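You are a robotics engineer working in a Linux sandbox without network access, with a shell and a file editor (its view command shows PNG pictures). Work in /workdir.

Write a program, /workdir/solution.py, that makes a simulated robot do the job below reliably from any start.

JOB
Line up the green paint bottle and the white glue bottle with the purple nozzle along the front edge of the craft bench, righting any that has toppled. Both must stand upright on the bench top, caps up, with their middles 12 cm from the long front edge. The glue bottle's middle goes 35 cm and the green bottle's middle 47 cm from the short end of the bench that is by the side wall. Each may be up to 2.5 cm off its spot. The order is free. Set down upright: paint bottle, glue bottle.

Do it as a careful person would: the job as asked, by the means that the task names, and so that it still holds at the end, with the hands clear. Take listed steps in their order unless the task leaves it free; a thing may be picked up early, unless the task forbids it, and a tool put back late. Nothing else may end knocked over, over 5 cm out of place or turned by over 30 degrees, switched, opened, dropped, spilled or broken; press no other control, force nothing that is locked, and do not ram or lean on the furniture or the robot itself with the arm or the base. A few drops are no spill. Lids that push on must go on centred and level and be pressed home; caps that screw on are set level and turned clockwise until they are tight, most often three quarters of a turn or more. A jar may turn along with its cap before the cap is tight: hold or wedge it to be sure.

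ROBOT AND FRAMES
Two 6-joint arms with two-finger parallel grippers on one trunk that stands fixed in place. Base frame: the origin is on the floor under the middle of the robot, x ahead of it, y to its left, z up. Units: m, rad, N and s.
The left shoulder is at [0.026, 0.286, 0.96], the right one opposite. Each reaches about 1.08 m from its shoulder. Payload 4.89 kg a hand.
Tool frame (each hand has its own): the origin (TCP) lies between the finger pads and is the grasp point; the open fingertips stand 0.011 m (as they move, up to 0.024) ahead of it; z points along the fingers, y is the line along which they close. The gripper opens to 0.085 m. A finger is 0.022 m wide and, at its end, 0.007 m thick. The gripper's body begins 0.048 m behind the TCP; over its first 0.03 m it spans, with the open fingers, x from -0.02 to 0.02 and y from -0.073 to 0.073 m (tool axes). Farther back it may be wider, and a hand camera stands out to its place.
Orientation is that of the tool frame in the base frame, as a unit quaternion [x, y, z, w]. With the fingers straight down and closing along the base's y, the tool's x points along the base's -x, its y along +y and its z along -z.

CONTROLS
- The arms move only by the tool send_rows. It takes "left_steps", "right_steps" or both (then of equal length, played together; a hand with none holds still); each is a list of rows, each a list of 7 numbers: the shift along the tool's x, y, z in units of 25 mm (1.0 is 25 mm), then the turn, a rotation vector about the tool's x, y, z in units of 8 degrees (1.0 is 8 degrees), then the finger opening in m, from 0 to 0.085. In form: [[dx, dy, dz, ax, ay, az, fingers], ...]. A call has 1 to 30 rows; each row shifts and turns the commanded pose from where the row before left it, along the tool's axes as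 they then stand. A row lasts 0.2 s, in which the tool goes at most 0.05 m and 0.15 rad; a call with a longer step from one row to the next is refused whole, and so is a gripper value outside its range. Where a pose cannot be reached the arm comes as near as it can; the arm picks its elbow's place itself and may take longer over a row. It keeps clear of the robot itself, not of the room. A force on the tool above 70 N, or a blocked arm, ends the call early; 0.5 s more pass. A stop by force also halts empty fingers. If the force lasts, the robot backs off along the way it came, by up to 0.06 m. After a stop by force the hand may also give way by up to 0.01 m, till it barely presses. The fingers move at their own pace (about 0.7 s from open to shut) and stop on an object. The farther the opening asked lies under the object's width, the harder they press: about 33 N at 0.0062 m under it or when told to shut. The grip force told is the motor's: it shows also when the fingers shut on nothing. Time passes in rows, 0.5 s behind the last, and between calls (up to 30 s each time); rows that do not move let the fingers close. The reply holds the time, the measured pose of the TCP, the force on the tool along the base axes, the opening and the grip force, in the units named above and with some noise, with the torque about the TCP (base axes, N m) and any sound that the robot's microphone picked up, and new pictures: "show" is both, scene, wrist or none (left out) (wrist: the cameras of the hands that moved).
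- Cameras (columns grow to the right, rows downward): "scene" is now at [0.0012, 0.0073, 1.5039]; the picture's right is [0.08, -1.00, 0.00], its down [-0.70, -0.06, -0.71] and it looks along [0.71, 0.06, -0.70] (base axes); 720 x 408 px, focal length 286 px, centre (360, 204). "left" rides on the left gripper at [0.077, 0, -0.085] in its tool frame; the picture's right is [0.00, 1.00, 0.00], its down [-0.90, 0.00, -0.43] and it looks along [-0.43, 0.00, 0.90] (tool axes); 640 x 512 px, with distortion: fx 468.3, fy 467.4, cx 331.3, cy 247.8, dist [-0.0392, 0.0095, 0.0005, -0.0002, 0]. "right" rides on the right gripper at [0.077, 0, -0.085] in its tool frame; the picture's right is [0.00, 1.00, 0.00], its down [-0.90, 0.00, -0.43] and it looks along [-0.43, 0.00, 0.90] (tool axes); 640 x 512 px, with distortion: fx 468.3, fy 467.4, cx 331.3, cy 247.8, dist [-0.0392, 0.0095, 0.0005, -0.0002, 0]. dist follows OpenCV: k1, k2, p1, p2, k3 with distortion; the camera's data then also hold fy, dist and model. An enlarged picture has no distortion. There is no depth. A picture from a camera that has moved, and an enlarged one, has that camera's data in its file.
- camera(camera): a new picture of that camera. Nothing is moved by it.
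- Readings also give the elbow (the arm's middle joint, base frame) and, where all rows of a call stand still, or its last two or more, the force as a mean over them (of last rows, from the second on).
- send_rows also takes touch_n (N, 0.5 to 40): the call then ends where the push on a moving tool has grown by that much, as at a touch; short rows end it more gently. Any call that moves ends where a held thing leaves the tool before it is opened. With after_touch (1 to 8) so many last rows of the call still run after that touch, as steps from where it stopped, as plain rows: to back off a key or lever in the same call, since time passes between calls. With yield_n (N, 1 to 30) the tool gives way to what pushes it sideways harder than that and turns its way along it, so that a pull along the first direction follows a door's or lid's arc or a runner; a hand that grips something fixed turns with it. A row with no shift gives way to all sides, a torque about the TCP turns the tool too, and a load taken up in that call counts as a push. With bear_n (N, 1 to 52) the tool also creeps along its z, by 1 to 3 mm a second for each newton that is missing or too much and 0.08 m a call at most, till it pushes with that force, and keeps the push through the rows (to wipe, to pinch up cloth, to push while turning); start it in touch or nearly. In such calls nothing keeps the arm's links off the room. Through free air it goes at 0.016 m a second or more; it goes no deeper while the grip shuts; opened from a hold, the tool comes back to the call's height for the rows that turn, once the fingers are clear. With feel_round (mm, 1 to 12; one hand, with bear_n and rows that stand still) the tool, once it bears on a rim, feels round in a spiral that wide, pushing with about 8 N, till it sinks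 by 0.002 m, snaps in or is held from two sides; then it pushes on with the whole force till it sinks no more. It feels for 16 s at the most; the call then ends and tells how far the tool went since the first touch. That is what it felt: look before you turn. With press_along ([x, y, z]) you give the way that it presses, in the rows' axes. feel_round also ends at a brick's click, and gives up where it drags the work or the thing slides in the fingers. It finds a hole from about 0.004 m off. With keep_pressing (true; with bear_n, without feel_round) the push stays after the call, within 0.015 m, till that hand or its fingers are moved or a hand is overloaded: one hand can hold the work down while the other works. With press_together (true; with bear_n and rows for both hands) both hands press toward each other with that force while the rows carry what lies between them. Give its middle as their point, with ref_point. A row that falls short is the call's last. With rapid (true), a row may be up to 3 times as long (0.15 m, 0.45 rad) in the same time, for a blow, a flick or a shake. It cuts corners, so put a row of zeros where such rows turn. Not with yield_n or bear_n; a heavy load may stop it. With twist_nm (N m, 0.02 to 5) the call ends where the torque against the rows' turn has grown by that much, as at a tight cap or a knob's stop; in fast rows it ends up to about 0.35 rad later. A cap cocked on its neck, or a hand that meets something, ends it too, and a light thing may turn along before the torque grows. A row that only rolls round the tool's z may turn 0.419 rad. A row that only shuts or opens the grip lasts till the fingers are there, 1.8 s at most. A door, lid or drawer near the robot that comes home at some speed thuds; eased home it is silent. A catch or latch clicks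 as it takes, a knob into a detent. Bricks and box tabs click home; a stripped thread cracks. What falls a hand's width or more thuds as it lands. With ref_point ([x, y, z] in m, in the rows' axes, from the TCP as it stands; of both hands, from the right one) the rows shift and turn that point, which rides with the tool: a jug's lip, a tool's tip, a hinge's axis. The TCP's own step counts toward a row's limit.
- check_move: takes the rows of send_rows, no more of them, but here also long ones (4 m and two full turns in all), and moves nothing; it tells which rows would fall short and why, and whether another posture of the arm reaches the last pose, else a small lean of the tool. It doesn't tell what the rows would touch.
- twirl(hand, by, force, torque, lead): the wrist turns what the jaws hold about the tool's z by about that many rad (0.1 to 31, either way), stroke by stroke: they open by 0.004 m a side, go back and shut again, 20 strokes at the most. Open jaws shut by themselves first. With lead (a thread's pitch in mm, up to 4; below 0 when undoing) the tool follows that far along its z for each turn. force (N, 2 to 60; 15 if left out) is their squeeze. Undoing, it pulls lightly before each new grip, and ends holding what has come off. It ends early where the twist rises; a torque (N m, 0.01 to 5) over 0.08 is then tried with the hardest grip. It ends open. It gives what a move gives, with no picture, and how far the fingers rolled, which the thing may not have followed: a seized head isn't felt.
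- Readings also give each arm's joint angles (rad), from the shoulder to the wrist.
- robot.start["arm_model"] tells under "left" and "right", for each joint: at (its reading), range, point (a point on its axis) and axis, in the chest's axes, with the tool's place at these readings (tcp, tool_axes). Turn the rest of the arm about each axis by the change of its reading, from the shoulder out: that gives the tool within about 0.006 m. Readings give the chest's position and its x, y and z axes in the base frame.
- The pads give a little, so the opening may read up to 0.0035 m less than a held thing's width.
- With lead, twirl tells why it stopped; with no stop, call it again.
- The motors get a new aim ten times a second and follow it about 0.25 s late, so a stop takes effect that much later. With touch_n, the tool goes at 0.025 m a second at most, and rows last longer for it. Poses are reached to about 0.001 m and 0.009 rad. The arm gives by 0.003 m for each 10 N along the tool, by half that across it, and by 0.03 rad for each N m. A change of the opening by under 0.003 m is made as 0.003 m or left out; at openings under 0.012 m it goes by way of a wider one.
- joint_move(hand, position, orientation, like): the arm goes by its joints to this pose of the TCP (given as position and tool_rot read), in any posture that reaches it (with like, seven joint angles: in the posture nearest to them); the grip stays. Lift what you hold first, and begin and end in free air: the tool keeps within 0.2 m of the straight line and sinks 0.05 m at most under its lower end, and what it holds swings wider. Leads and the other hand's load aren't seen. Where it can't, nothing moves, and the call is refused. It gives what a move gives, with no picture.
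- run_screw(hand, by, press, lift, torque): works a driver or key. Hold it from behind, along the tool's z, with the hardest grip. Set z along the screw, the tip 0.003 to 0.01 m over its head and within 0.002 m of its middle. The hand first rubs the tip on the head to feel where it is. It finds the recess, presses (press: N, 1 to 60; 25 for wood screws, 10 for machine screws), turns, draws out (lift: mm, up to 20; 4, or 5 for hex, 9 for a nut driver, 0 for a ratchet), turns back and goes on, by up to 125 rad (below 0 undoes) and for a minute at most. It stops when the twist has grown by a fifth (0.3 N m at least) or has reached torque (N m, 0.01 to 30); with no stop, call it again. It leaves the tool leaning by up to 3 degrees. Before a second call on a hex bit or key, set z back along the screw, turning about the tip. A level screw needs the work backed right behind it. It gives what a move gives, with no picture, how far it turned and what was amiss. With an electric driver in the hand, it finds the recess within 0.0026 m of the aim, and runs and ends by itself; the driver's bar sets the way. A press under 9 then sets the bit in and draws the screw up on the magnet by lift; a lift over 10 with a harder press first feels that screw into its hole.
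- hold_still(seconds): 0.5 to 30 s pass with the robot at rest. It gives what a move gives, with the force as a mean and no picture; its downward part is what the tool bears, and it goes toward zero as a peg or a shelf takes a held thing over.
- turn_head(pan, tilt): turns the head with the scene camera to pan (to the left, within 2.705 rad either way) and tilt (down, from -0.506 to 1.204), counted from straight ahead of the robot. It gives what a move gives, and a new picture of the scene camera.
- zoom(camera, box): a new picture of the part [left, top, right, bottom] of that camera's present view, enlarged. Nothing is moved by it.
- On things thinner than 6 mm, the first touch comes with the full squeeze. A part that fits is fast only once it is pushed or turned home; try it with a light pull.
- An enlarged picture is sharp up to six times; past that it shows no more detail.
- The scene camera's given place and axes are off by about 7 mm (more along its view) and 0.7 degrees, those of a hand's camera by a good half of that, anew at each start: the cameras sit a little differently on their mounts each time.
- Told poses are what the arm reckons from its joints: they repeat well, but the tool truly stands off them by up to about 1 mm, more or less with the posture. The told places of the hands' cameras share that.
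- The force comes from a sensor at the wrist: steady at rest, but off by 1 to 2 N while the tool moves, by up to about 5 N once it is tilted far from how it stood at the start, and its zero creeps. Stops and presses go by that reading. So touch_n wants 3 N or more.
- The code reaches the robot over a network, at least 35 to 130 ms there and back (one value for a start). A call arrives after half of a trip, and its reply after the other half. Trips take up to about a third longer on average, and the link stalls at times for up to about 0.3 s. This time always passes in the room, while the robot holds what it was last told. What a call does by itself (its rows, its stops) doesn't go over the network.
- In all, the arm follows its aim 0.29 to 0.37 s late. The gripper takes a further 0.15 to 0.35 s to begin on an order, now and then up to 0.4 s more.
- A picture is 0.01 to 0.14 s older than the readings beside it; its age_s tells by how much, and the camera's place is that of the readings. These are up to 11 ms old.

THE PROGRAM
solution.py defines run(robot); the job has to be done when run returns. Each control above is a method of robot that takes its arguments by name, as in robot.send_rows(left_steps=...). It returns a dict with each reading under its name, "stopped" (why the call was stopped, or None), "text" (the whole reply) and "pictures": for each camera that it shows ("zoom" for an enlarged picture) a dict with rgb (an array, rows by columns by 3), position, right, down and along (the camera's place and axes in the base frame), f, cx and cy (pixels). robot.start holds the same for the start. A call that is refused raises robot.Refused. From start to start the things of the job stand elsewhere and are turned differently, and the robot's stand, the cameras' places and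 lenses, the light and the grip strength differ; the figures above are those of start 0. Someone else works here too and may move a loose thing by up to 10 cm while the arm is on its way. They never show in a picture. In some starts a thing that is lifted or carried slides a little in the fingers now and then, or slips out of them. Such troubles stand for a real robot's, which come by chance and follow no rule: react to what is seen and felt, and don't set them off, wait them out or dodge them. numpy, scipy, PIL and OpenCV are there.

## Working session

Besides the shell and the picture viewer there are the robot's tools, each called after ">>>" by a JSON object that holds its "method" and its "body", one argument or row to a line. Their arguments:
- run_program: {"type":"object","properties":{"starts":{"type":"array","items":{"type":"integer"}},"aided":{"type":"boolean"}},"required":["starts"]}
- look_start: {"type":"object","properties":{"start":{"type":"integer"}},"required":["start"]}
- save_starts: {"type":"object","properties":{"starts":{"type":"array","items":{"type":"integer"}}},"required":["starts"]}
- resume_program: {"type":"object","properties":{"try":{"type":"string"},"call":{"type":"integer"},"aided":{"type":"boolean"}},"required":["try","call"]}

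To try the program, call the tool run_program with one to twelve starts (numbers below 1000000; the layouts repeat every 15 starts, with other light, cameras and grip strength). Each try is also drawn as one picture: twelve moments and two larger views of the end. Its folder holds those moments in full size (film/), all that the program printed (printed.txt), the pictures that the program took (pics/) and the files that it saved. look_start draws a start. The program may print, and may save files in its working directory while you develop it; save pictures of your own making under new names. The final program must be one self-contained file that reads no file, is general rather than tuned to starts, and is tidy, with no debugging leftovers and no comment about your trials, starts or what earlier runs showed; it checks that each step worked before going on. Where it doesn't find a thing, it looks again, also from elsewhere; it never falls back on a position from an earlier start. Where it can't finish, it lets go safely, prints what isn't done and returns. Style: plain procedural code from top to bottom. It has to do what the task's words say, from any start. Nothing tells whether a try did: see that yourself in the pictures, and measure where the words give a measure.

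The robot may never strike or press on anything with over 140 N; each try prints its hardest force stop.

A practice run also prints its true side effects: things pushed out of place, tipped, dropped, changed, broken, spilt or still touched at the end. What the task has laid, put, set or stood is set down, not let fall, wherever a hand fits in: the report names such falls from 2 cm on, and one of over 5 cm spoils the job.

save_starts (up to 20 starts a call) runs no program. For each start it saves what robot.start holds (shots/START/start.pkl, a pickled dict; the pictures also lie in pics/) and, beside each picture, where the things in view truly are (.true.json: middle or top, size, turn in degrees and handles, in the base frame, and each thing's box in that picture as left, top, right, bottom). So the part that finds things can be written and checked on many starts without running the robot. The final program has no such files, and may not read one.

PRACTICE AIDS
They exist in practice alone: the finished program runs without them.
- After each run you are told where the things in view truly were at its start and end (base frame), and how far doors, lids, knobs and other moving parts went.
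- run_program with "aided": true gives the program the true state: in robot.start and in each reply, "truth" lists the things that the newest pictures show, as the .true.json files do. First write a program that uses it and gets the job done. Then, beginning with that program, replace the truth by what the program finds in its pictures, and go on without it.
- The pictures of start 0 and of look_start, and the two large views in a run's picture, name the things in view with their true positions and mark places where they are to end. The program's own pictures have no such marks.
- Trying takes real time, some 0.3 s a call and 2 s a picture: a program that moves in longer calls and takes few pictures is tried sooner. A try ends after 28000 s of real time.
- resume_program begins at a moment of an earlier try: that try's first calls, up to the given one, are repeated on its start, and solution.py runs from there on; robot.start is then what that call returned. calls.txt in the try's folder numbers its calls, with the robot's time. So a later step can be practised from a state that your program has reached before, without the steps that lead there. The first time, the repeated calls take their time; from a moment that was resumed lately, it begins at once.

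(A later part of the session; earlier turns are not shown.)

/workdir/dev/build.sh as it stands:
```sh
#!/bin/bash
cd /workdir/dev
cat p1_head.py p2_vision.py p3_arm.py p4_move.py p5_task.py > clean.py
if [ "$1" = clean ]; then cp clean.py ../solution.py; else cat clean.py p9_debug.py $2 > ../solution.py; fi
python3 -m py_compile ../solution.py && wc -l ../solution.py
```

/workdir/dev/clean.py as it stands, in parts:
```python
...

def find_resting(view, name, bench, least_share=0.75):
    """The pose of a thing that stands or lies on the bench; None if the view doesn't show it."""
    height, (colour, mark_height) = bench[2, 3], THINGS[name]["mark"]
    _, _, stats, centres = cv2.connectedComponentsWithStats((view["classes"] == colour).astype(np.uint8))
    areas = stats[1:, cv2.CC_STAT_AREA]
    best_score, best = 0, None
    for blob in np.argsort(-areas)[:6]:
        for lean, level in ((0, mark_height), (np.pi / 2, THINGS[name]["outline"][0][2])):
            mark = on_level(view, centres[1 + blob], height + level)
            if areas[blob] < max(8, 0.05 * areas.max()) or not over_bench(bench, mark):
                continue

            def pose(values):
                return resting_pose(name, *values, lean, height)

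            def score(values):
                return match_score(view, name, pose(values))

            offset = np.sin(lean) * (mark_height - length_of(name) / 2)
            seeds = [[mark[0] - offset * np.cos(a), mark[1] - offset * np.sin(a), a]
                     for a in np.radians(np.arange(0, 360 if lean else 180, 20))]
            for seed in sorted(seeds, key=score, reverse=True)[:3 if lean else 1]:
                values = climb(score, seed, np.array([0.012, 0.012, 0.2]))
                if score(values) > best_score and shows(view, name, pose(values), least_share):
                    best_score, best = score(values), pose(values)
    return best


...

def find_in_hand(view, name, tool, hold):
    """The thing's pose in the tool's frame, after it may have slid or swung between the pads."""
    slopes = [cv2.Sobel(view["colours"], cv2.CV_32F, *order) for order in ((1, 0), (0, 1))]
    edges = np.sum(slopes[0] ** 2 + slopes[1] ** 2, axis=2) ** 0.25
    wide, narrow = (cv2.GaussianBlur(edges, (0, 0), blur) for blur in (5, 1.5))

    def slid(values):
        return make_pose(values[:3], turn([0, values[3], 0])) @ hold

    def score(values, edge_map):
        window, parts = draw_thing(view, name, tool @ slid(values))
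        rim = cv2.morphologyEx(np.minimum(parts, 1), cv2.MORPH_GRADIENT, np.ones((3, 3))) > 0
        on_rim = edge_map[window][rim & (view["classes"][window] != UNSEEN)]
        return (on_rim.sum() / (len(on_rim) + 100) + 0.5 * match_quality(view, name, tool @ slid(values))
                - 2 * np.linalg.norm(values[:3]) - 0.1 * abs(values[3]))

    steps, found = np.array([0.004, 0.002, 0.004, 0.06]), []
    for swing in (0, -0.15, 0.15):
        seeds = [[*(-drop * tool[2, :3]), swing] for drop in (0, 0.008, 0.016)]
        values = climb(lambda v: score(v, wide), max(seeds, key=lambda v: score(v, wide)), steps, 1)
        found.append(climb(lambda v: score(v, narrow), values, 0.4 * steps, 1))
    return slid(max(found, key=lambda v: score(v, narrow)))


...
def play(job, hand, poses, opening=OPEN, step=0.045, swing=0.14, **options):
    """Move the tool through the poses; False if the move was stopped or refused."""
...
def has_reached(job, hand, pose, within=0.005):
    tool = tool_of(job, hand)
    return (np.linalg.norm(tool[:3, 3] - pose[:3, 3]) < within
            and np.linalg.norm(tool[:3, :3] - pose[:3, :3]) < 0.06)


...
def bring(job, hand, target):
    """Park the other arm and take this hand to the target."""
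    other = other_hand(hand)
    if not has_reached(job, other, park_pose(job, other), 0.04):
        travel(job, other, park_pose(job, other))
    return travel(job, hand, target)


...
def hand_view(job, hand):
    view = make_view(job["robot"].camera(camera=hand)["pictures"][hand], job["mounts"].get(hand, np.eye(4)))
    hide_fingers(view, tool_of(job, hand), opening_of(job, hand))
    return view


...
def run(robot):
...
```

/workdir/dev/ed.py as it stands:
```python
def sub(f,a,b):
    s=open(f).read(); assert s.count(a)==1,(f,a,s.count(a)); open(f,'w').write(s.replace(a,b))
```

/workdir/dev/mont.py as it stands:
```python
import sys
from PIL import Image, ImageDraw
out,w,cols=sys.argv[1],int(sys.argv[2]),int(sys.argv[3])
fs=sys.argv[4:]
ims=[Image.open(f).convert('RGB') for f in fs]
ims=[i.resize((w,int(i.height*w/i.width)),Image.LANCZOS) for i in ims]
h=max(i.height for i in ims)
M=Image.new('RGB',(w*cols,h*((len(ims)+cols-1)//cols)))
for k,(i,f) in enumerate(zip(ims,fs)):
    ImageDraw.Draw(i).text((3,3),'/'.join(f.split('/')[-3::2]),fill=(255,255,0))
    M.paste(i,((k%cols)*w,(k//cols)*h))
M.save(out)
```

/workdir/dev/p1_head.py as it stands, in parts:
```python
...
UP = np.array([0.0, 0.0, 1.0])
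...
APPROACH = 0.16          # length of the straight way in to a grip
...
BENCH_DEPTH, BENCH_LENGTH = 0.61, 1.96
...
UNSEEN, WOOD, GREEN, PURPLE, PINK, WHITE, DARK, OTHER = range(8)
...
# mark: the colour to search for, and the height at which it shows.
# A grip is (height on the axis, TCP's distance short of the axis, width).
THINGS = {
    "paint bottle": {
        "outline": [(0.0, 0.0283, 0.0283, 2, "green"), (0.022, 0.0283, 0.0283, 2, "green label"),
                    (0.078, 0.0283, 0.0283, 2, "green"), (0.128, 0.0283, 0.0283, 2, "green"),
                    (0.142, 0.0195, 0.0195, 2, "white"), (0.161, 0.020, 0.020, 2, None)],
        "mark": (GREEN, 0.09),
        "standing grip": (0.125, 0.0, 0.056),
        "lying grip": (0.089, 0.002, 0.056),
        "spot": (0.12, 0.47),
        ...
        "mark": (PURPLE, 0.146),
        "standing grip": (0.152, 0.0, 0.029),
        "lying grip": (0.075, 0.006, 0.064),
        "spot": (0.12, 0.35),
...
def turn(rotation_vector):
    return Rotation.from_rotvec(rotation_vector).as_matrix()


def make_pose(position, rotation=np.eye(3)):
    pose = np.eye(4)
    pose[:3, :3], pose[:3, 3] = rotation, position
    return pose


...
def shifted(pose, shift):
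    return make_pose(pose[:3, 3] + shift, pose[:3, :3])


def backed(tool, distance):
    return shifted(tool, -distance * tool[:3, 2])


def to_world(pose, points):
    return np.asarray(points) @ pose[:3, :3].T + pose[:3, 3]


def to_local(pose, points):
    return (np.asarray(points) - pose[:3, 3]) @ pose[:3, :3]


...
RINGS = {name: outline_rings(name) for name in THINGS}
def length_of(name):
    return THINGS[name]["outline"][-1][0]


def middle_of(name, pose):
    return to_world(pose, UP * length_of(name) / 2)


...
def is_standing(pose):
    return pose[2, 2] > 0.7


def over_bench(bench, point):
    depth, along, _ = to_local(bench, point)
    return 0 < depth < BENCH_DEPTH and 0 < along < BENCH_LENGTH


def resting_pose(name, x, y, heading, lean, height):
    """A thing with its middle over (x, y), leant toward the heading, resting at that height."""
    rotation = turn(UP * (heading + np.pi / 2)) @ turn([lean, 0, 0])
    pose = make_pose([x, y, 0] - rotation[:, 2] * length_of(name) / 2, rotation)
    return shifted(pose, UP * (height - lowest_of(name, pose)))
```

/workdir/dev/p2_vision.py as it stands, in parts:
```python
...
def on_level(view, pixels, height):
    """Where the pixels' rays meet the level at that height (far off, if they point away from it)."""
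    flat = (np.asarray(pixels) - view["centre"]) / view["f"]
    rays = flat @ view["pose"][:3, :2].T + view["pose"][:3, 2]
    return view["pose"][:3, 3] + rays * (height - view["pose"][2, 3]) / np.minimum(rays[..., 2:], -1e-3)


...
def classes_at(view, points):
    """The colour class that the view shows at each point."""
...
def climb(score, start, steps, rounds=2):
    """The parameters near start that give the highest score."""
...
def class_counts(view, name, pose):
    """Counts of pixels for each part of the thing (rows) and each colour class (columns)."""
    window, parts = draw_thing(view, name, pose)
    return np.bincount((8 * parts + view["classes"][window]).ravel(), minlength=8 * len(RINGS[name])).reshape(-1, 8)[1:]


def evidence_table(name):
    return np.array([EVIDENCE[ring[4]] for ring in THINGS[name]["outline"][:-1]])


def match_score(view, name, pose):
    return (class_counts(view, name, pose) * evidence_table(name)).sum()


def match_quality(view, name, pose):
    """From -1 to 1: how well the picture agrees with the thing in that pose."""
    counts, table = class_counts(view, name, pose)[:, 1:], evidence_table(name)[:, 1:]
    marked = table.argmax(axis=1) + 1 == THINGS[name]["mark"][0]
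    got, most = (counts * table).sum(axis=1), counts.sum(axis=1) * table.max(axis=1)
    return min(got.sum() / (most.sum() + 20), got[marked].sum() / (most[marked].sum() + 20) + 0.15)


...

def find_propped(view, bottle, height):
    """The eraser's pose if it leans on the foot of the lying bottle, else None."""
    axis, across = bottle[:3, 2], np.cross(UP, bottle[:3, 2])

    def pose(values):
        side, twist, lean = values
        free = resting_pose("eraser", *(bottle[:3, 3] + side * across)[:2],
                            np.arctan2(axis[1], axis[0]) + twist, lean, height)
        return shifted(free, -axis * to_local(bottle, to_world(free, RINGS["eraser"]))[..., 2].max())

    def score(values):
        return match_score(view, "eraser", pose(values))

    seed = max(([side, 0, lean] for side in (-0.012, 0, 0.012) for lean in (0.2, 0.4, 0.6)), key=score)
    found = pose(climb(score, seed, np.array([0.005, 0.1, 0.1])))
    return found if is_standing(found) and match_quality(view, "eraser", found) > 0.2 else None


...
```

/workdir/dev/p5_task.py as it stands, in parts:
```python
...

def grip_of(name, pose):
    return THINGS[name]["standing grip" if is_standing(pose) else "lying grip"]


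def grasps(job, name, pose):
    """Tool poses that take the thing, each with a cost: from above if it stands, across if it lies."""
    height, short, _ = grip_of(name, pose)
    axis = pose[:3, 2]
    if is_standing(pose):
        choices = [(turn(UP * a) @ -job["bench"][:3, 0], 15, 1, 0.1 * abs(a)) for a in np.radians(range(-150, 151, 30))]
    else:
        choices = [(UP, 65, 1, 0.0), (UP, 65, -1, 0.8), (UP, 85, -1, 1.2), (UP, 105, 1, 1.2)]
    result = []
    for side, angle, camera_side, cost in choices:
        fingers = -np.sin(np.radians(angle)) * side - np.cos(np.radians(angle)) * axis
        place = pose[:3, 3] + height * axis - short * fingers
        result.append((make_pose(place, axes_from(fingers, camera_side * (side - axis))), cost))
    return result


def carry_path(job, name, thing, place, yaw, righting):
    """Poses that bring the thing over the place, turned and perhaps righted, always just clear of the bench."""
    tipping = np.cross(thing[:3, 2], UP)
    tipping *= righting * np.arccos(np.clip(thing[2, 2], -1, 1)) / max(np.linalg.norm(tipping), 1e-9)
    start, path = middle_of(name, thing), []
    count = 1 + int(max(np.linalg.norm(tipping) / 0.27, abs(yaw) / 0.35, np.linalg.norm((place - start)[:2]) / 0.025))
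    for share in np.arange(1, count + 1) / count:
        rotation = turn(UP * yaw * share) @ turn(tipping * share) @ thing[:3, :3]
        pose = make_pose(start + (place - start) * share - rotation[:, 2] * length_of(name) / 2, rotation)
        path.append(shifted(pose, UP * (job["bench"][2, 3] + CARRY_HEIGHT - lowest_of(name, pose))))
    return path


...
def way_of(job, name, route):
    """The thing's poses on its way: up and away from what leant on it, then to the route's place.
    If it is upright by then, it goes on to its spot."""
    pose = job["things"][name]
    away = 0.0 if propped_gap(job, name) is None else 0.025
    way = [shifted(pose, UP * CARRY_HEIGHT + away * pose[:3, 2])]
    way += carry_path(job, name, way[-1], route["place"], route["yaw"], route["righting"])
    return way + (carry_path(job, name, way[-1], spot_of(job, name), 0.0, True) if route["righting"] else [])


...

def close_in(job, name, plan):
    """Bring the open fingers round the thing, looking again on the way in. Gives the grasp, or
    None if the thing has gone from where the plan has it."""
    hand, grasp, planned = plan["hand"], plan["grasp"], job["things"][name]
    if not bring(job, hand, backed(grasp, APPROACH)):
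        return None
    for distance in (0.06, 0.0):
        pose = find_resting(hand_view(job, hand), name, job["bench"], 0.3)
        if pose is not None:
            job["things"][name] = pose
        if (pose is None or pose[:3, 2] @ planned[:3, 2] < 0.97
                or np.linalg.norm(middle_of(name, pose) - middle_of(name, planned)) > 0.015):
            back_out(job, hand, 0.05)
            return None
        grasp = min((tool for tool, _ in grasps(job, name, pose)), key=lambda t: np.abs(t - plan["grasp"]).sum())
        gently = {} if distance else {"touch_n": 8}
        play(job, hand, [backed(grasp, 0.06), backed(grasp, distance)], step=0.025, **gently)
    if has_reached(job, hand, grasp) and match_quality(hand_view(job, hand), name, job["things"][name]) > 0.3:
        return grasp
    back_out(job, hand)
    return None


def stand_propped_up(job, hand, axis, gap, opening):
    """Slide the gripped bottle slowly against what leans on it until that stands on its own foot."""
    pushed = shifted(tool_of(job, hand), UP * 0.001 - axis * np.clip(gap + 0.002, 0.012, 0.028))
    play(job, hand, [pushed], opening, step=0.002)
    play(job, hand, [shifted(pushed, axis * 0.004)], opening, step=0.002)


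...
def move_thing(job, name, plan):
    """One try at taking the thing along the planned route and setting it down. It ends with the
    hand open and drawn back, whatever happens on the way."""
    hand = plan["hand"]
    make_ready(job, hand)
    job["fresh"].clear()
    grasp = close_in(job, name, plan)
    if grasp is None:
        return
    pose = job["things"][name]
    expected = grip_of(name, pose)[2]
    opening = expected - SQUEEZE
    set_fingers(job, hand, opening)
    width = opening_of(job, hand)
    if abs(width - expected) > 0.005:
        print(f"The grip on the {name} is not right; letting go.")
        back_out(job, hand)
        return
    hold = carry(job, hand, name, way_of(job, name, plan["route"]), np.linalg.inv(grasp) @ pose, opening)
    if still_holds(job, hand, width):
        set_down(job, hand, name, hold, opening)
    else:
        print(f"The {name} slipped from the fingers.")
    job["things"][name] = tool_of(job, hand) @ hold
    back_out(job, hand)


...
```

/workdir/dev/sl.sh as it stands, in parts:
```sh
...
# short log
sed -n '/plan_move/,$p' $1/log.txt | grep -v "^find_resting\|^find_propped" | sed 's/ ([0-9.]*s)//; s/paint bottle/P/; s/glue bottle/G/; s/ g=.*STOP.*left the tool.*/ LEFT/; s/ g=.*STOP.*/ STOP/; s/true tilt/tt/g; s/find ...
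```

>>> {"method": "run_program", "body": {
  "starts": [0,2,5,16,7,9],
  "aided": true
}}

```text
start 0: the program ran to its end; ended at 349 s after 241 calls; force stops 0; side effects: glue bottle tipped; glue bottle was dropped, not set down; picture: runs/011_start0/film.png
truly, at the start (base frame, m): paint bottle middle [0.724, 0.187, 0.889], turned 180.0 degrees; craft bench top [0.875, 0.52, 0.86], turned -90.0 degrees; glue bottle middle [0.788, -0.264, 0.947], turned 44.0 degrees; bottle cap middle [0.724, 0.113, 0.889], turned 180.0 degrees; pink eraser middle [0.72, 0.28, 0.888], turned 92.0 degrees; thread spool middle [0.72, 0.331, 0.881], turned -90.0 degrees
truly, at the end (base frame, m): paint bottle middle [0.687, 0.015, 0.939], turned 38.0 degrees; craft bench top [0.875, 0.52, 0.86], turned -90.0 degrees; glue bottle middle [0.772, -0.268, 0.881], turned 53.0 degrees; bottle cap middle [0.687, 0.015, 1.013], turned 38.0 degrees
truly, parts that move: horse near hindleg turns from -40 (shut) to 70 (open) degrees: 0 at the start, 0 to 0 on the way, 0 at the end; horse tail turns from -70 (shut) to 10 (open) degrees: 0 at the start, 0 to 0 on the way, 0 at the end; horse near foreleg turns from -40 (shut) to 70 (open) degrees: -0 at the start, -0 to -0 on the way, -0 at the end; horse near hind cannon turns from -80 (shut) to 20 (open) degrees: -0 at the start, -0 to -0 on the way, -0 at the end; horse neck turns from -70 (shut) to 15 (open) degrees: -0 at the start, -0 to -0 on the way, -0 at the end; horse near fore cannon turns from -80 (shut) to 20 (open) degrees: -0 at the start, -0 to -0 on the way, -0 at the end; horse off hindleg turns from -40 (shut) to 70 (open) degrees: 0 at the start, 0 to 0 on the way, 0 at the end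; horse head turns from -30 (shut) to 30 (open) degrees: -0 at the start, -0 to -0 on the way, -0 at the end
topple paint bottle 0
topple glue bottle -50
The paint bottle stands on its spot.
Not done: the glue bottle is not upright on its spot.

start 2: the program ran to its end; ended at 164 s after 113 calls; force stops 0; side effects: none; picture: runs/011_start2/film.png
truly, at the start (base frame, m): paint bottle middle [0.724, 0.187, 0.889], turned 180.0 degrees; craft bench top [0.875, 0.52, 0.86], turned -90.0 degrees; glue bottle middle [0.737, -0.235, 0.947], turned -138.0 degrees; pink eraser middle [0.72, 0.28, 0.888], turned 92.0 degrees; bottle cap middle [0.724, 0.113, 0.889], turned 180.0 degrees; thread spool middle [0.72, 0.331, 0.881], turned -90.0 degrees
truly, at the end (base frame, m): paint bottle middle [0.688, 0.013, 0.939], turned -39.0 degrees; craft bench top [0.875, 0.52, 0.86], turned -90.0 degrees; glue bottle middle [0.686, -0.106, 0.948], turned -134.0 degrees; back room light switch rocker middle [0.3, -0.585, 1.293], turned to 7.0 degrees (shut -7.0, open 7.0); bottle cap middle [0.688, 0.013, 1.013], turned -39.0 degrees
truly, parts that move: horse near hindleg turns from -40 (shut) to 70 (open) degrees: 0 at the start, 0 to 0 on the way, 0 at the end; horse near hind cannon turns from -80 (shut) to 20 (open) degrees: -0 at the start, -0 to -0 on the way, -0 at the end; horse neck turns from -70 (shut) to 15 (open) degrees: -0 at the start, -0 to -0 on the way, -0 at the end; horse near fore cannon turns from -80 (shut) to 20 (open) degrees: -0 at the start, -0 to -0 on the way, -0 at the end; back room light switch rocker turns from -7 (shut) to 7 (open) degrees: 7 at the start, 7 to 7 on the way, 7 at the end; horse head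 turns from -30 (shut) to 30 (open) degrees: -0 at the start, -0 to -0 on the way, -0 at the end; horse tail turns from -70 (shut) to 10 (open) degrees: 0 at the start, 0 to 0 on the way, 0 at the end; horse near foreleg turns from -40 (shut) to 70 (open) degrees: -0 at the start, -0 to -0 on the way, -0 at the end
topple paint bottle -60
The paint bottle slid in the fingers; setting it down to grip it anew.
topple glue bottle -90
The glue bottle slid in the fingers; setting it down to grip it anew.
The paint bottle stands on its spot.
The glue bottle stands on its spot.

start 5: the program ran to its end; ended at 371 s after 213 calls; force stops 0; side effects: glue bottle tipped; picture: runs/011_start5/film.png
truly, at the start (base frame, m): paint bottle middle [0.724, 0.187, 0.889], turned 180.0 degrees; craft bench top [0.875, 0.52, 0.86], turned -90.0 degrees; glue bottle middle [0.761, -0.193, 0.947], turned 137.0 degrees; pink eraser middle [0.72, 0.28, 0.888], turned 92.0 degrees; bottle cap middle [0.724, 0.113, 0.889], turned 180.0 degrees; thread spool middle [0.72, 0.331, 0.881], turned -90.0 degrees
truly, at the end (base frame, m): paint bottle middle [0.696, 0.012, 0.939], turned -147.0 degrees; craft bench top [0.875, 0.52, 0.86], turned -90.0 degrees; glue bottle middle [0.626, -0.132, 0.892], turned -138.0 degrees; bottle cap middle [0.696, 0.012, 1.013], turned -147.0 degrees
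truly, parts that move: horse near hindleg turns from -40 (shut) to 70 (open) degrees: 0 at the start, 0 to 0 on the way, 0 at the end; horse tail turns from -70 (shut) to 10 (open) degrees: 0 at the start, 0 to 0 on the way, 0 at the end; horse near foreleg turns from -40 (shut) to 70 (open) degrees: -0 at the start, -0 to -0 on the way, -0 at the end; horse near hind cannon turns from -80 (shut) to 20 (open) degrees: -0 at the start, -0 to -0 on the way, -0 at the end; horse neck turns from -70 (shut) to 15 (open) degrees: -0 at the start, -0 to -0 on the way, -0 at the end; horse near fore cannon turns from -80 (shut) to 20 (open) degrees: -0 at the start, -0 to -0 on the way, -0 at the end; horse head turns from -30 (shut) to 30 (open) degrees: -0 at the start, -0 to -0 on the way, -0 at the end; sander switch turns from -12 (shut) to 12 (open) degrees: -12 at the start, -12 to -12 on the way, -12 at the end
topple paint bottle 30
topple glue bottle 130
The paint bottle stands on its spot.
Not done: the glue bottle is not upright on its spot.

start 16: the program ran to its end; ended at 462 s after 237 calls; force stops 0; side effects: none; picture: runs/011_start16/film.png
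truly, at the start (base frame, m): paint bottle middle [0.344, 0.68, 0.889], turned -135.0 degrees; craft bench top [0.215, 1.022, 0.86], turned -45.0 degrees; glue bottle middle [0.699, 0.415, 0.947], turned 86.0 degrees; thread spool middle [0.24, 0.778, 0.881], turned -45.0 degrees; pink eraser middle [0.275, 0.742, 0.888], turned 137.0 degrees; glue gun switch middle [0.115, 1.064, 0.892], turned to -12.0 degrees (shut -12.0, open 12.0); pyrography pen middle [0.399, 0.923, 0.879], turned -45.0 degrees; pyrography pen switch middle [0.441, 0.88, 0.89], turned to -12.0 degrees (shut -12.0, open 12.0); small picture frame middle [-0.064, 0.969, 0.867], turned -43.0 degrees; pen rest tile middle [0.399, 0.923, 0.863], turned -45.0 degrees; glue gun trigger middle [0.097, 1.098, 0.875], slid to -0.0 (shut 0.0, open 0.012); glue gun middle [0.112, 1.088, 0.875], turned -45.0 degrees; glue gun cord middle [0.241, 1.106, 0.877]
truly, at the end (base frame, m): glue bottle middle [0.699, 0.415, 0.947], turned 86.0 degrees; sander switch middle [0.654, 0.724, 0.978], turned to -12.0 degrees (shut -12.0, open 12.0); horse head middle [0.8, 0.618, 1.125], turned to -0.0 degrees (shut -30.0, open 30.0); horse neck middle [0.821, 0.573, 1.101], turned to -0.0 degrees (shut -70.0, open 15.0); palm sander middle [0.663, 0.719, 0.917], turned -35.0 degrees
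truly, parts that move: glue gun switch turns from -12 (shut) to 12 (open) degrees: -12 at the start, -12 to -12 on the way, -12 at the end; pyrography pen switch turns from -12 (shut) to 12 (open) degrees: -12 at the start, -12 to -12 on the way, -12 at the end; glue gun trigger slides from 0 (shut) to 12 (open) mm: -0 at the start, -0 to -0 on the way, -0 at the end; horse near hindleg turns from -40 (shut) to 70 (open) degrees: 0 at the start, 0 to 0 on the way, 0 at the end; horse tail turns from -70 (shut) to 10 (open) degrees: 0 at the start, 0 to 0 on the way, 0 at the end; horse near foreleg turns from -40 (shut) to 70 (open) degrees: -0 at the start, -0 to -0 on the way, -0 at the end; horse neck turns from -70 (shut) to 15 (open) degrees: -0 at the start, -0 to -0 on the way, -0 at the end; horse head turns from -30 (shut) to 30 (open) degrees: -0 at the start, -0 to -0 on the way, -0 at the end
topple paint bottle 0
Not done: the paint bottle is not upright on its spot.
Not done: the glue bottle is not upright on its spot.

start 7: the program ran to its end; ended at 382 s after 235 calls; force stops 0; side effects: glue bottle tipped; picture: runs/011_start7/film.png
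truly, at the start (base frame, m): paint bottle middle [0.724, 0.137, 0.889], turned 180.0 degrees; craft bench top [0.875, 0.47, 0.86], turned -90.0 degrees; glue bottle middle [0.763, -0.276, 0.947], turned 153.0 degrees; back room light switch rocker middle [0.3, -0.635, 1.293], turned to 7.0 degrees (shut -7.0, open 7.0); pink eraser middle [0.72, 0.23, 0.888], turned 92.0 degrees; bottle cap middle [0.724, 0.063, 0.889], turned 180.0 degrees; thread spool middle [0.72, 0.281, 0.881], turned -90.0 degrees
truly, at the end (base frame, m): paint bottle middle [0.683, -0.042, 0.939], turned -38.0 degrees; craft bench top [0.875, 0.47, 0.86], turned -90.0 degrees; glue bottle middle [0.733, -0.2, 0.881], turned 152.0 degrees; back room light switch rocker middle [0.3, -0.635, 1.293], turned to 7.0 degrees (shut -7.0, open 7.0); bottle cap middle [0.683, -0.042, 1.013], turned -38.0 degrees
truly, parts that move: back room light switch rocker turns from -7 (shut) to 7 (open) degrees: 7 at the start, 7 to 7 on the way, 7 at the end; horse near hindleg turns from -40 (shut) to 70 (open) degrees: 0 at the start, 0 to 0 on the way, 0 at the end; horse near foreleg turns from -40 (shut) to 70 (open) degrees: -0 at the start, -0 to -0 on the way, -0 at the end; horse near hind cannon turns from -80 (shut) to 20 (open) degrees: -0 at the start, -0 to -0 on the way, -0 at the end; horse neck turns from -70 (shut) to 15 (open) degrees: -0 at the start, -0 to -0 on the way, -0 at the end; horse near fore cannon turns from -80 (shut) to 20 (open) degrees: -0 at the start, -0 to -0 on the way, -0 at the end; horse tail turns from -70 (shut) to 10 (open) degrees: 0 at the start, 0 to 0 on the way, 0 at the end; horse head turns from -30 (shut) to 30 (open) degrees: -0 at the start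, -0 to -0 on the way, -0 at the end
topple paint bottle 30
topple glue bottle 60
The paint bottle stands on its spot.
Not done: the glue bottle is not upright on its spot.

start 9: the program ran to its end; ended at 414 s after 257 calls; force stops 0; side effects: glue bottle tipped; picture: runs/011_start9/film.png
truly, at the start (base frame, m): paint bottle middle [0.724, 0.187, 0.889], turned 180.0 degrees; craft bench top [0.875, 0.52, 0.86], turned -90.0 degrees; glue bottle middle [0.744, -0.25, 0.947], turned 4.0 degrees; bottle cap middle [0.724, 0.113, 0.889], turned 180.0 degrees; pink eraser middle [0.72, 0.28, 0.888], turned 92.0 degrees; thread spool middle [0.72, 0.331, 0.881], turned -90.0 degrees; horse near hindleg middle [0.9, -0.363, 0.995], turned to 0.0 degrees (shut -40.0, open 70.0); horse near foreleg middle [0.943, -0.244, 0.995], turned to -0.0 degrees (shut -40.0, open 70.0); horse neck middle [0.986, -0.225, 1.101], turned to -0.0 degrees (shut -70.0, open 15.0); horse near hind cannon middle [0.898, -0.368, 0.914], turned to -0.0 degrees (shut -80.0, open 20.0); wooden model horse middle [0.954, -0.313, 0.969], turned -110.0 degrees; horse head middle [1.003, -0.179, 1.125], turned to -0.0 degrees (shut -30.0, open 30.0); horse near fore cannon middle [0.943, -0.244, 0.914], turned to -0.0 degrees (shut -80.0, open 20.0)
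truly, at the end (base frame, m): paint bottle middle [0.687, 0.011, 0.939], turned -3.0 degrees; craft bench top [0.875, 0.52, 0.86], turned -90.0 degrees; glue bottle middle [0.705, -0.188, 0.881], turned 0.0 degrees; back room light switch rocker middle [0.3, -0.585, 1.293], turned to 7.0 degrees (shut -7.0, open 7.0); bottle cap middle [0.687, 0.011, 1.013], turned -3.0 degrees
truly, parts that move: horse near hindleg turns from -40 (shut) to 70 (open) degrees: 0 at the start, 0 to 0 on the way, 0 at the end; horse near foreleg turns from -40 (shut) to 70 (open) degrees: -0 at the start, -0 to -0 on the way, -0 at the end; horse neck turns from -70 (shut) to 15 (open) degrees: -0 at the start, -0 to -0 on the way, -0 at the end; horse near hind cannon turns from -80 (shut) to 20 (open) degrees: -0 at the start, -0 to -0 on the way, -0 at the end; horse head turns from -30 (shut) to 30 (open) degrees: -0 at the start, -0 to -0 on the way, -0 at the end; horse near fore cannon turns from -80 (shut) to 20 (open) degrees: -0 at the start, -0 to -0 on the way, -0 at the end; horse tail turns from -70 (shut) to 10 (open) degrees: 0 at the start, 0 to 0 on the way, 0 at the end; horse off hindleg turns from -40 (shut) to 70 (open) degrees: 0 at the start, 0 to 0 on the way, 0 at the end
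topple paint bottle -100
topple glue bottle -90
The paint bottle stands on its spot.
Not done: the glue bottle is not upright on its spot.
```

```bash
cd /workdir; f(){ sed -n "/SABOTAGE $2/,\$p" runs/011_start$1/log.txt | sed -n '/^carry/,$p' | grep -v "^find_resting \($3\|spool\|eraser\)\|^find_propped\|^   #" | sed 's/ ([0-9.]*s)//; s/paint bottle/P/; s/glue bottle/G/; s/true tilt/tt/g; s/find_in_hand/ih/; s/find_resting/fr/; s/ foot [0-9.]*//' | cut -c1-125 | head -$4; }; for n in 0 5 7 9; do echo == $n; f $n glue paint 7; done; echo == 16; f 16 paint glue 7
```

```text
== 0
carry [727, -255, 955] tilt 34 hd -50 ERR [-1, 0, -1] tt 34
fr G [770, -268, 881] tilt 90 hd -38 ERR [-2, 0, 0] tt 90 q 0.80 sh 1.00
plan_move G right z [ 0.2  -0.16 -0.97] x [-0.76  0.59 -0.26] yaw -52 via [706, -186, 860] False cost 8.35
fr G [770, -266, 881] tilt 90 hd -38 ERR [-2, 2, 0] tt 90 q 0.74 sh 1.00
close_in FAILED
fr G [770, -268, 881] tilt 90 hd -38 ERR [-2, 0, 0] tt 90 q 0.82 sh 1.00
plan_move G right z [ 0.2  -0.16 -0.97] x [-0.76  0.59 -0.26] yaw -52 via [706, -186, 860] False cost 8.35
== 5
carry [665, -180, 962] tilt 34 hd 130 ERR [0, 0, 0] tt 34
fr G [632, -129, 881] tilt 90 hd 132 ERR [6, 3, -11] tt 90 q 0.59 sh 1.00
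plan_move G right z [ 0.28 -0.32 -0.91] x [ 0.6  -0.68  0.42] yaw -120 via [660, -118, 870] True cost -2.57
close_in FAILED
fr G [633, -130, 881] tilt 90 hd 131 ERR [7, 2, -11] tt 90 q 0.57 sh 1.00
plan_move G right z [ 0.28 -0.32 -0.91] x [ 0.6  -0.68  0.42] yaw -120 via [660, -119, 870] True cost -2.57
close_in FAILED
== 7
carry [718, -228, 956] tilt 34 hd 61 ERR [-1, -1, 0] tt 34
fr G [731, -202, 881] tilt 90 hd 62 ERR [-2, -2, 0] tt 90 q 0.91 sh 1.00
fr G [733, -201, 881] tilt 90 hd 62 ERR [0, -1, 0] tt 90 q 0.79 sh 0.89
plan_move G right z [-0.2  -0.37 -0.91] x [-0.43 -0.8   0.42] yaw -60 via [708, -181, 871] True cost -2.13
fr G [732, -202, 881] tilt 90 hd 62 ERR [-1, -2, 0] tt 90 q 0.85 sh 1.00
fr G [733, -203, 881] tilt 90 hd 62 ERR [0, -3, 0] tt 90 q 0.90 sh 0.86
close_in FAILED
== 9
carry [695, -269, 956] tilt 34 hd -91 ERR [-1, 0, -1] tt 35
fr G [689, -296, 881] tilt 90 hd -96 ERR [-1, -2, 0] tt 90 q 0.91 sh 1.00
plan_move G right z [ 0.01  0.09 -1.  ] x [-0.11 -0.99 -0.09] yaw 6 via [705, -190, 860] False cost 8.19
fr G [689, -295, 881] tilt 90 hd -96 ERR [-1, -1, 0] tt 90 q 0.89 sh 0.86
fr G [689, -295, 881] tilt 90 hd -96 ERR [-1, -1, 0] tt 90 q 0.87 sh 0.86
ih g [689, -291, 876] tilt 88 hd -96 ERR [0, 3, -5] tt 90 change [-5, 0, 6] 1
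ih g [690, -288, 888] tilt 89 hd -96 ERR [1, 5, -7] tt 91 change [-1, -1, 3] -1
== 16
carry [426, 633, 953] tilt 35 hd 46 ERR [4, -3, 0] tt 34
fr P [370, 796, 887] tilt 90 hd 76 ERR [0, 0, -2] tt 90 q 0.87 sh 0.85
plan_move P left z [ 0.06  0.25 -0.97] x [-0.23 -0.94 -0.26] yaw 59 via [356, 641, 859] False cost 12.31
fr P [370, 797, 887] tilt 90 hd 76 ERR [0, 1, -2] tt 90 q 0.85 sh 0.95
fr P [355, 738, 887] tilt 90 hd -104 ERR [-15, -58, -2] tt 90 q 0.94 sh 0.50
close_in FAILED
travel FAILED left [624, 341, 1164]
```

```bash
cd /workdir; for n in 9; do sed -n "/SABOTAGE glue/,\$p" runs/011_start$n/log.txt | grep "^plan\|^carry\|FAIL" | cut -c1-110 | sed -n 3,7p; done; python3 - <<'E'
import re,glob,subprocess
def pics(n,tag,skip):
    L=open(f'/workdir/runs/011_start{n}/log.txt').read().split('\n')
    i=[k for k,l in enumerate(L) if 'close_in FAILED' in l][0]
    nums=[int(re.match(r'   #(\d+)',l).group(1)) for l in L[:i] if l.startswith('   #')]
    return nums[-1]
import sys
out=[]
for n in (0,5,7,16):
    last=pics(n,0,0)
    C=open(f'/workdir/runs/011_start{n}/calls.txt').read().split('\n')
    k=sum('camera' in l for l in C[:last])
    F=sorted(glob.glob(f'/workdir/runs/011_start{n}/pics/*.png'))[3:]
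    out+=F[k-2:k]
subprocess.run(['python3','dev/mont.py','/tmp/m.png','400','4']+out)
E
```

```text
carry [705, -189, 896] tilt 90 hd -90 ERR [0, -1, 1] true tilt 90 foot 0.872 (2.3s)
plan_move glue bottle right z [ 0.    0.42 -0.91] x [0.01 0.91 0.42] yaw 120 via [695, -149, 870] True cost -2
close_in FAILED (0.4s)
plan_move glue bottle right z [ 0.    0.42 -0.91] x [0.   0.91 0.42] yaw 120 via [695, -149, 870] True cost -2
close_in FAILED (0.3s)
```

View /tmp/m.png

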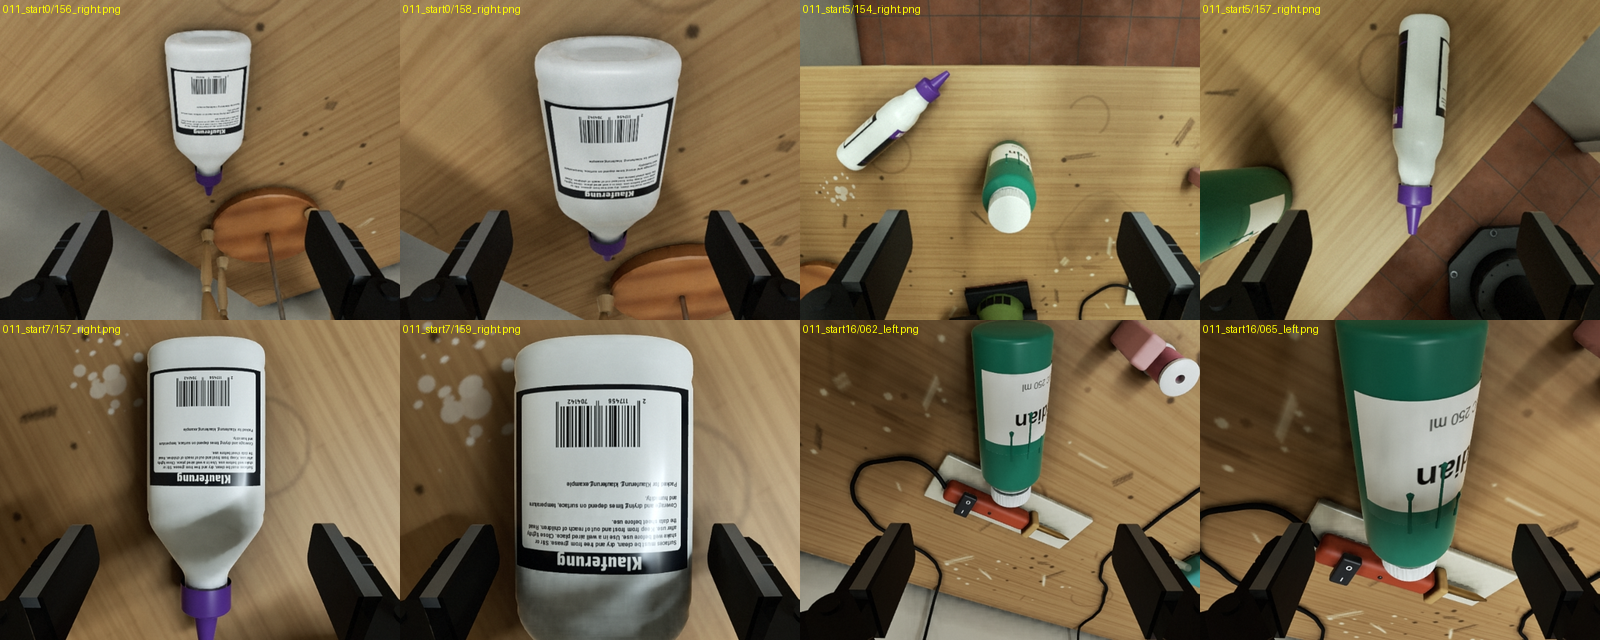

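```bash
cd /workdir/dev; sed -n "/close_in FAILED/,\$p" ../runs/011_start16/log.txt | head -12 | cut -c1-130; python3 - <<'E'
from ed import sub
sub('p1_head.py','''def resting_pose(name, x, y, heading, lean, height):
    """A thing with its middle over (x, y), leant toward the heading, resting at that height."""
    rotation = turn(UP * (heading + np.pi / 2)) @ turn([lean, 0, 0])
''','''def resting_pose(name, x, y, heading, lean, height, roll=0.0):
    """A thing with its middle over (x, y), leant toward the heading, resting at that height."""
    rotation = turn(UP * (heading + np.pi / 2)) @ turn([lean, 0, 0]) @ turn(UP * roll)
''')
sub('p1_head.py',"# A grip is (height on the axis, TCP's distance short of the axis, width).","# A grip is (height on the axis, TCP's distance short of the axis).")
s=open('p1_head.py').read()
for a,b in (('(0.125, 0.0, 0.056)','(0.125, 0.0)'),('(0.089, 0.002, 0.056)','(0.089, 0.002)'),('(0.152, 0.0, 0.029)','(0.152, 0.0)'),('(0.075, 0.006, 0.064)','(0.075, 0.006)')):
    assert a in s; s=s.replace(a,b)
open('p1_head.py','w').write(s)

s=open('p2_vision.py').read()
a=s.index('def match_quality'); b=s.index('def find_propped')
s=s[:a]+'''def match_quality(view, name, pose, parts=np.s_[:]):
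    """From -1 to 1: how well the picture agrees with the thing, or those parts of it, in that pose."""
    counts, table = class_counts(view, name, pose)[parts, 1:], evidence_table(name)[parts, 1:]
    return (counts * table).sum() / (counts.sum(axis=1) @ table.max(axis=1) + 20)


def share_in_view(view, name, pose):
    return (classes_at(view, to_world(pose, RINGS[name])) != UNSEEN).mean()


def shows(view, name, pose):
    """Whether the view shows most of the thing in that pose, with its telling colour."""
    marked = evidence_table(name).argmax(axis=1) == THINGS[name]["mark"][0]
    return (share_in_view(view, name, pose) > 0.75 and match_quality(view, name, pose) > 0.55
            and match_quality(view, name, pose, marked) > 0.4)


def refit(view, name, pose):
    """The resting thing's pose, shifted and turned on the bench until it fits the view best."""
    middle = middle_of(name, pose)

    def moved(values):
        return make_pose(middle + [values[0], values[1], 0], turn(UP * values[2])) @ shifted(pose, -middle)

    return moved(climb(lambda v: match_score(view, name, moved(v)), np.zeros(3), np.array([0.012, 0.012, 0.2])))


def find_resting(view, name, bench):
    """The pose of a thing that stands or lies on the bench; None if the view doesn't show it."""
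    height, (colour, mark_height) = bench[2, 3], THINGS[name]["mark"]
    _, half_width, half_thickness, _, _ = THINGS[name]["outline"][0]
    postures = [(0.0, 0.0, mark_height), (np.pi / 2, 0.0, half_thickness)]
    if half_width > half_thickness:
        postures.append((np.pi / 2, np.pi / 2, half_width))
    _, _, stats, centres = cv2.connectedComponentsWithStats((view["classes"] == colour).astype(np.uint8))
    areas, found = stats[1:, cv2.CC_STAT_AREA], []

    def score(pose):
        return match_score(view, name, pose)

    for blob in np.argsort(-areas)[:6]:
        for lean, roll, level in postures:
            mark = on_level(view, centres[1 + blob], height + level)
            if areas[blob] < max(8, 0.05 * areas.max()) or not over_bench(bench, mark):
                continue
            offset = np.sin(lean) * (mark_height - length_of(name) / 2)
            seeds = [resting_pose(name, mark[0] - offset * np.cos(a), mark[1] - offset * np.sin(a), a, lean, height, roll)
                     for a in np.radians(np.arange(0, 360 if lean else 180, 20))]
            found += [refit(view, name, seed) for seed in sorted(seeds, key=score, reverse=True)[:3 if lean else 1]]
    return max((pose for pose in found if shows(view, name, pose)), key=score, default=None)


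'''+s[b:]
open('p2_vision.py','w').write(s)
sub('p1_head.py','''    return 0 < depth < BENCH_DEPTH''','''    return -0.05 < depth < BENCH_DEPTH''')

s=open('p5_task.py').read()
a=s.index('def grip_of'); b=s.index('def grasps')
s=s[:a]+s[b:]
s=s.replace('''    height, short, _ = grip_of(name, pose)
''','''    height, short = THINGS[name]["standing grip" if is_standing(pose) else "lying grip"]
''')
s=s.replace('''def carry_path(''','''def grip_width(name, hold):
    """How wide the thing is between the pads."""
    level = to_local(hold, np.zeros(3))[2] - 0.005
    ring = RINGS[name][np.searchsorted(RINGS[name][:, 0, 2], level) - 1]
    return np.ptp(to_world(hold, ring)[:, 1])


def carry_path(''')
a=s.index('def close_in('); b=s.index('def stand_propped_up')
s=s[:a]+'''def close_in(job, name, plan):
    """Bring the open fingers round the thing, looking again on the way in. Gives the grasp, or
    None, with the hand drawn back, if the thing has gone from where the plan has it."""
    hand, grasp, planned = plan["hand"], plan["grasp"], job["things"][name]
    if not bring(job, hand, backed(grasp, APPROACH)):
        return None
    for distance in (0.06, 0.0, None):
        view = hand_view(job, hand)
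        pose = job["things"][name] = refit(view, name, job["things"][name])
        if (match_quality(view, name, pose) < 0.45 or pose[:3, 2] @ planned[:3, 2] < 0.97
                or np.linalg.norm(middle_of(name, pose) - middle_of(name, planned)) > 0.015):
            break
        if distance is None:
            if not has_reached(job, hand, grasp):
                break
            job["things"][name] = aimed_at
            return grasp
        aimed_at = pose
        grasp = min((tool for tool, _ in grasps(job, name, pose)), key=lambda t: np.abs(t - plan["grasp"]).sum())
        gently = {} if distance else {"touch_n": 8}
        play(job, hand, [backed(grasp, 0.06), backed(grasp, distance)], step=0.025, **gently)
    play(job, hand, [backed(grasp, APPROACH)], step=0.025)
    return None


'''+s[b:]
s=s.replace('''    pose = job["things"][name]
    expected = grip_of(name, pose)[2]
''','''    hold = np.linalg.inv(grasp) @ job["things"][name]
    expected = grip_width(name, hold)
''').replace('way_of(job, name, plan["route"]), np.linalg.inv(grasp) @ pose, opening)','way_of(job, name, plan["route"]), hold, opening)')
open('p5_task.py','w').write(s)
E
./build.sh; python3 t_held.py | tail -2
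```

```text
close_in FAILED (0.5s)
travel FAILED left [624, 341, 1164] (0.0s)
travel FAILED left [577, 355, 1172] (0.0s)
   #54 left 10 t=93.6 p=[330, 604, 1172] F=[0.1, 0.3, 0.3] w=0.0853 g=0.0 
find_resting paint bottle [370, 796, 887] tilt 90 hd 77 ERR [0, 0, -2] true tilt 90 foot 0.85 q 0.87 sh 0.85 (0.1s)
find_resting spool [241, 775, 880] tilt 0 hd 0 q 0.70 sh 1.00 (0.1s)
find_resting eraser [268, 746, 886] tilt 0 hd 0 ERR [0, -4, -1] true tilt 90 foot 0.86 q 0.66 sh 0.90 (0.1s)
find_propped None (0.0s)
   #56 left 6 t=96.0 p=[457, 476, 1172] F=[-0.5, 0.8, 0.7] w=0.0853 g=0.0 
find_resting glue bottle [759, 403, 880] tilt 90 hd -5 ERR [60, -12, -67] true tilt 0 foot 0.86 q 0.76 sh 0.77 (0.1s)
find_propped None (0.0s)
plan_move paint bottle left z [ 0.06  0.25 -0.97] x [-0.22 -0.94 -0.26] yaw 58 via [356, 641, 859] False cost 12.30 (0.7s)
1135 ../solution.py
p 146 fit err median/90/max [ 3.6  7.1 15. ] tilt [0.8 2.4 6.7] time 0.44
g 90 fit err median/90/max [ 4.2 10.7 18.2] tilt [ 1.   3.  10.2] time 0.34
```

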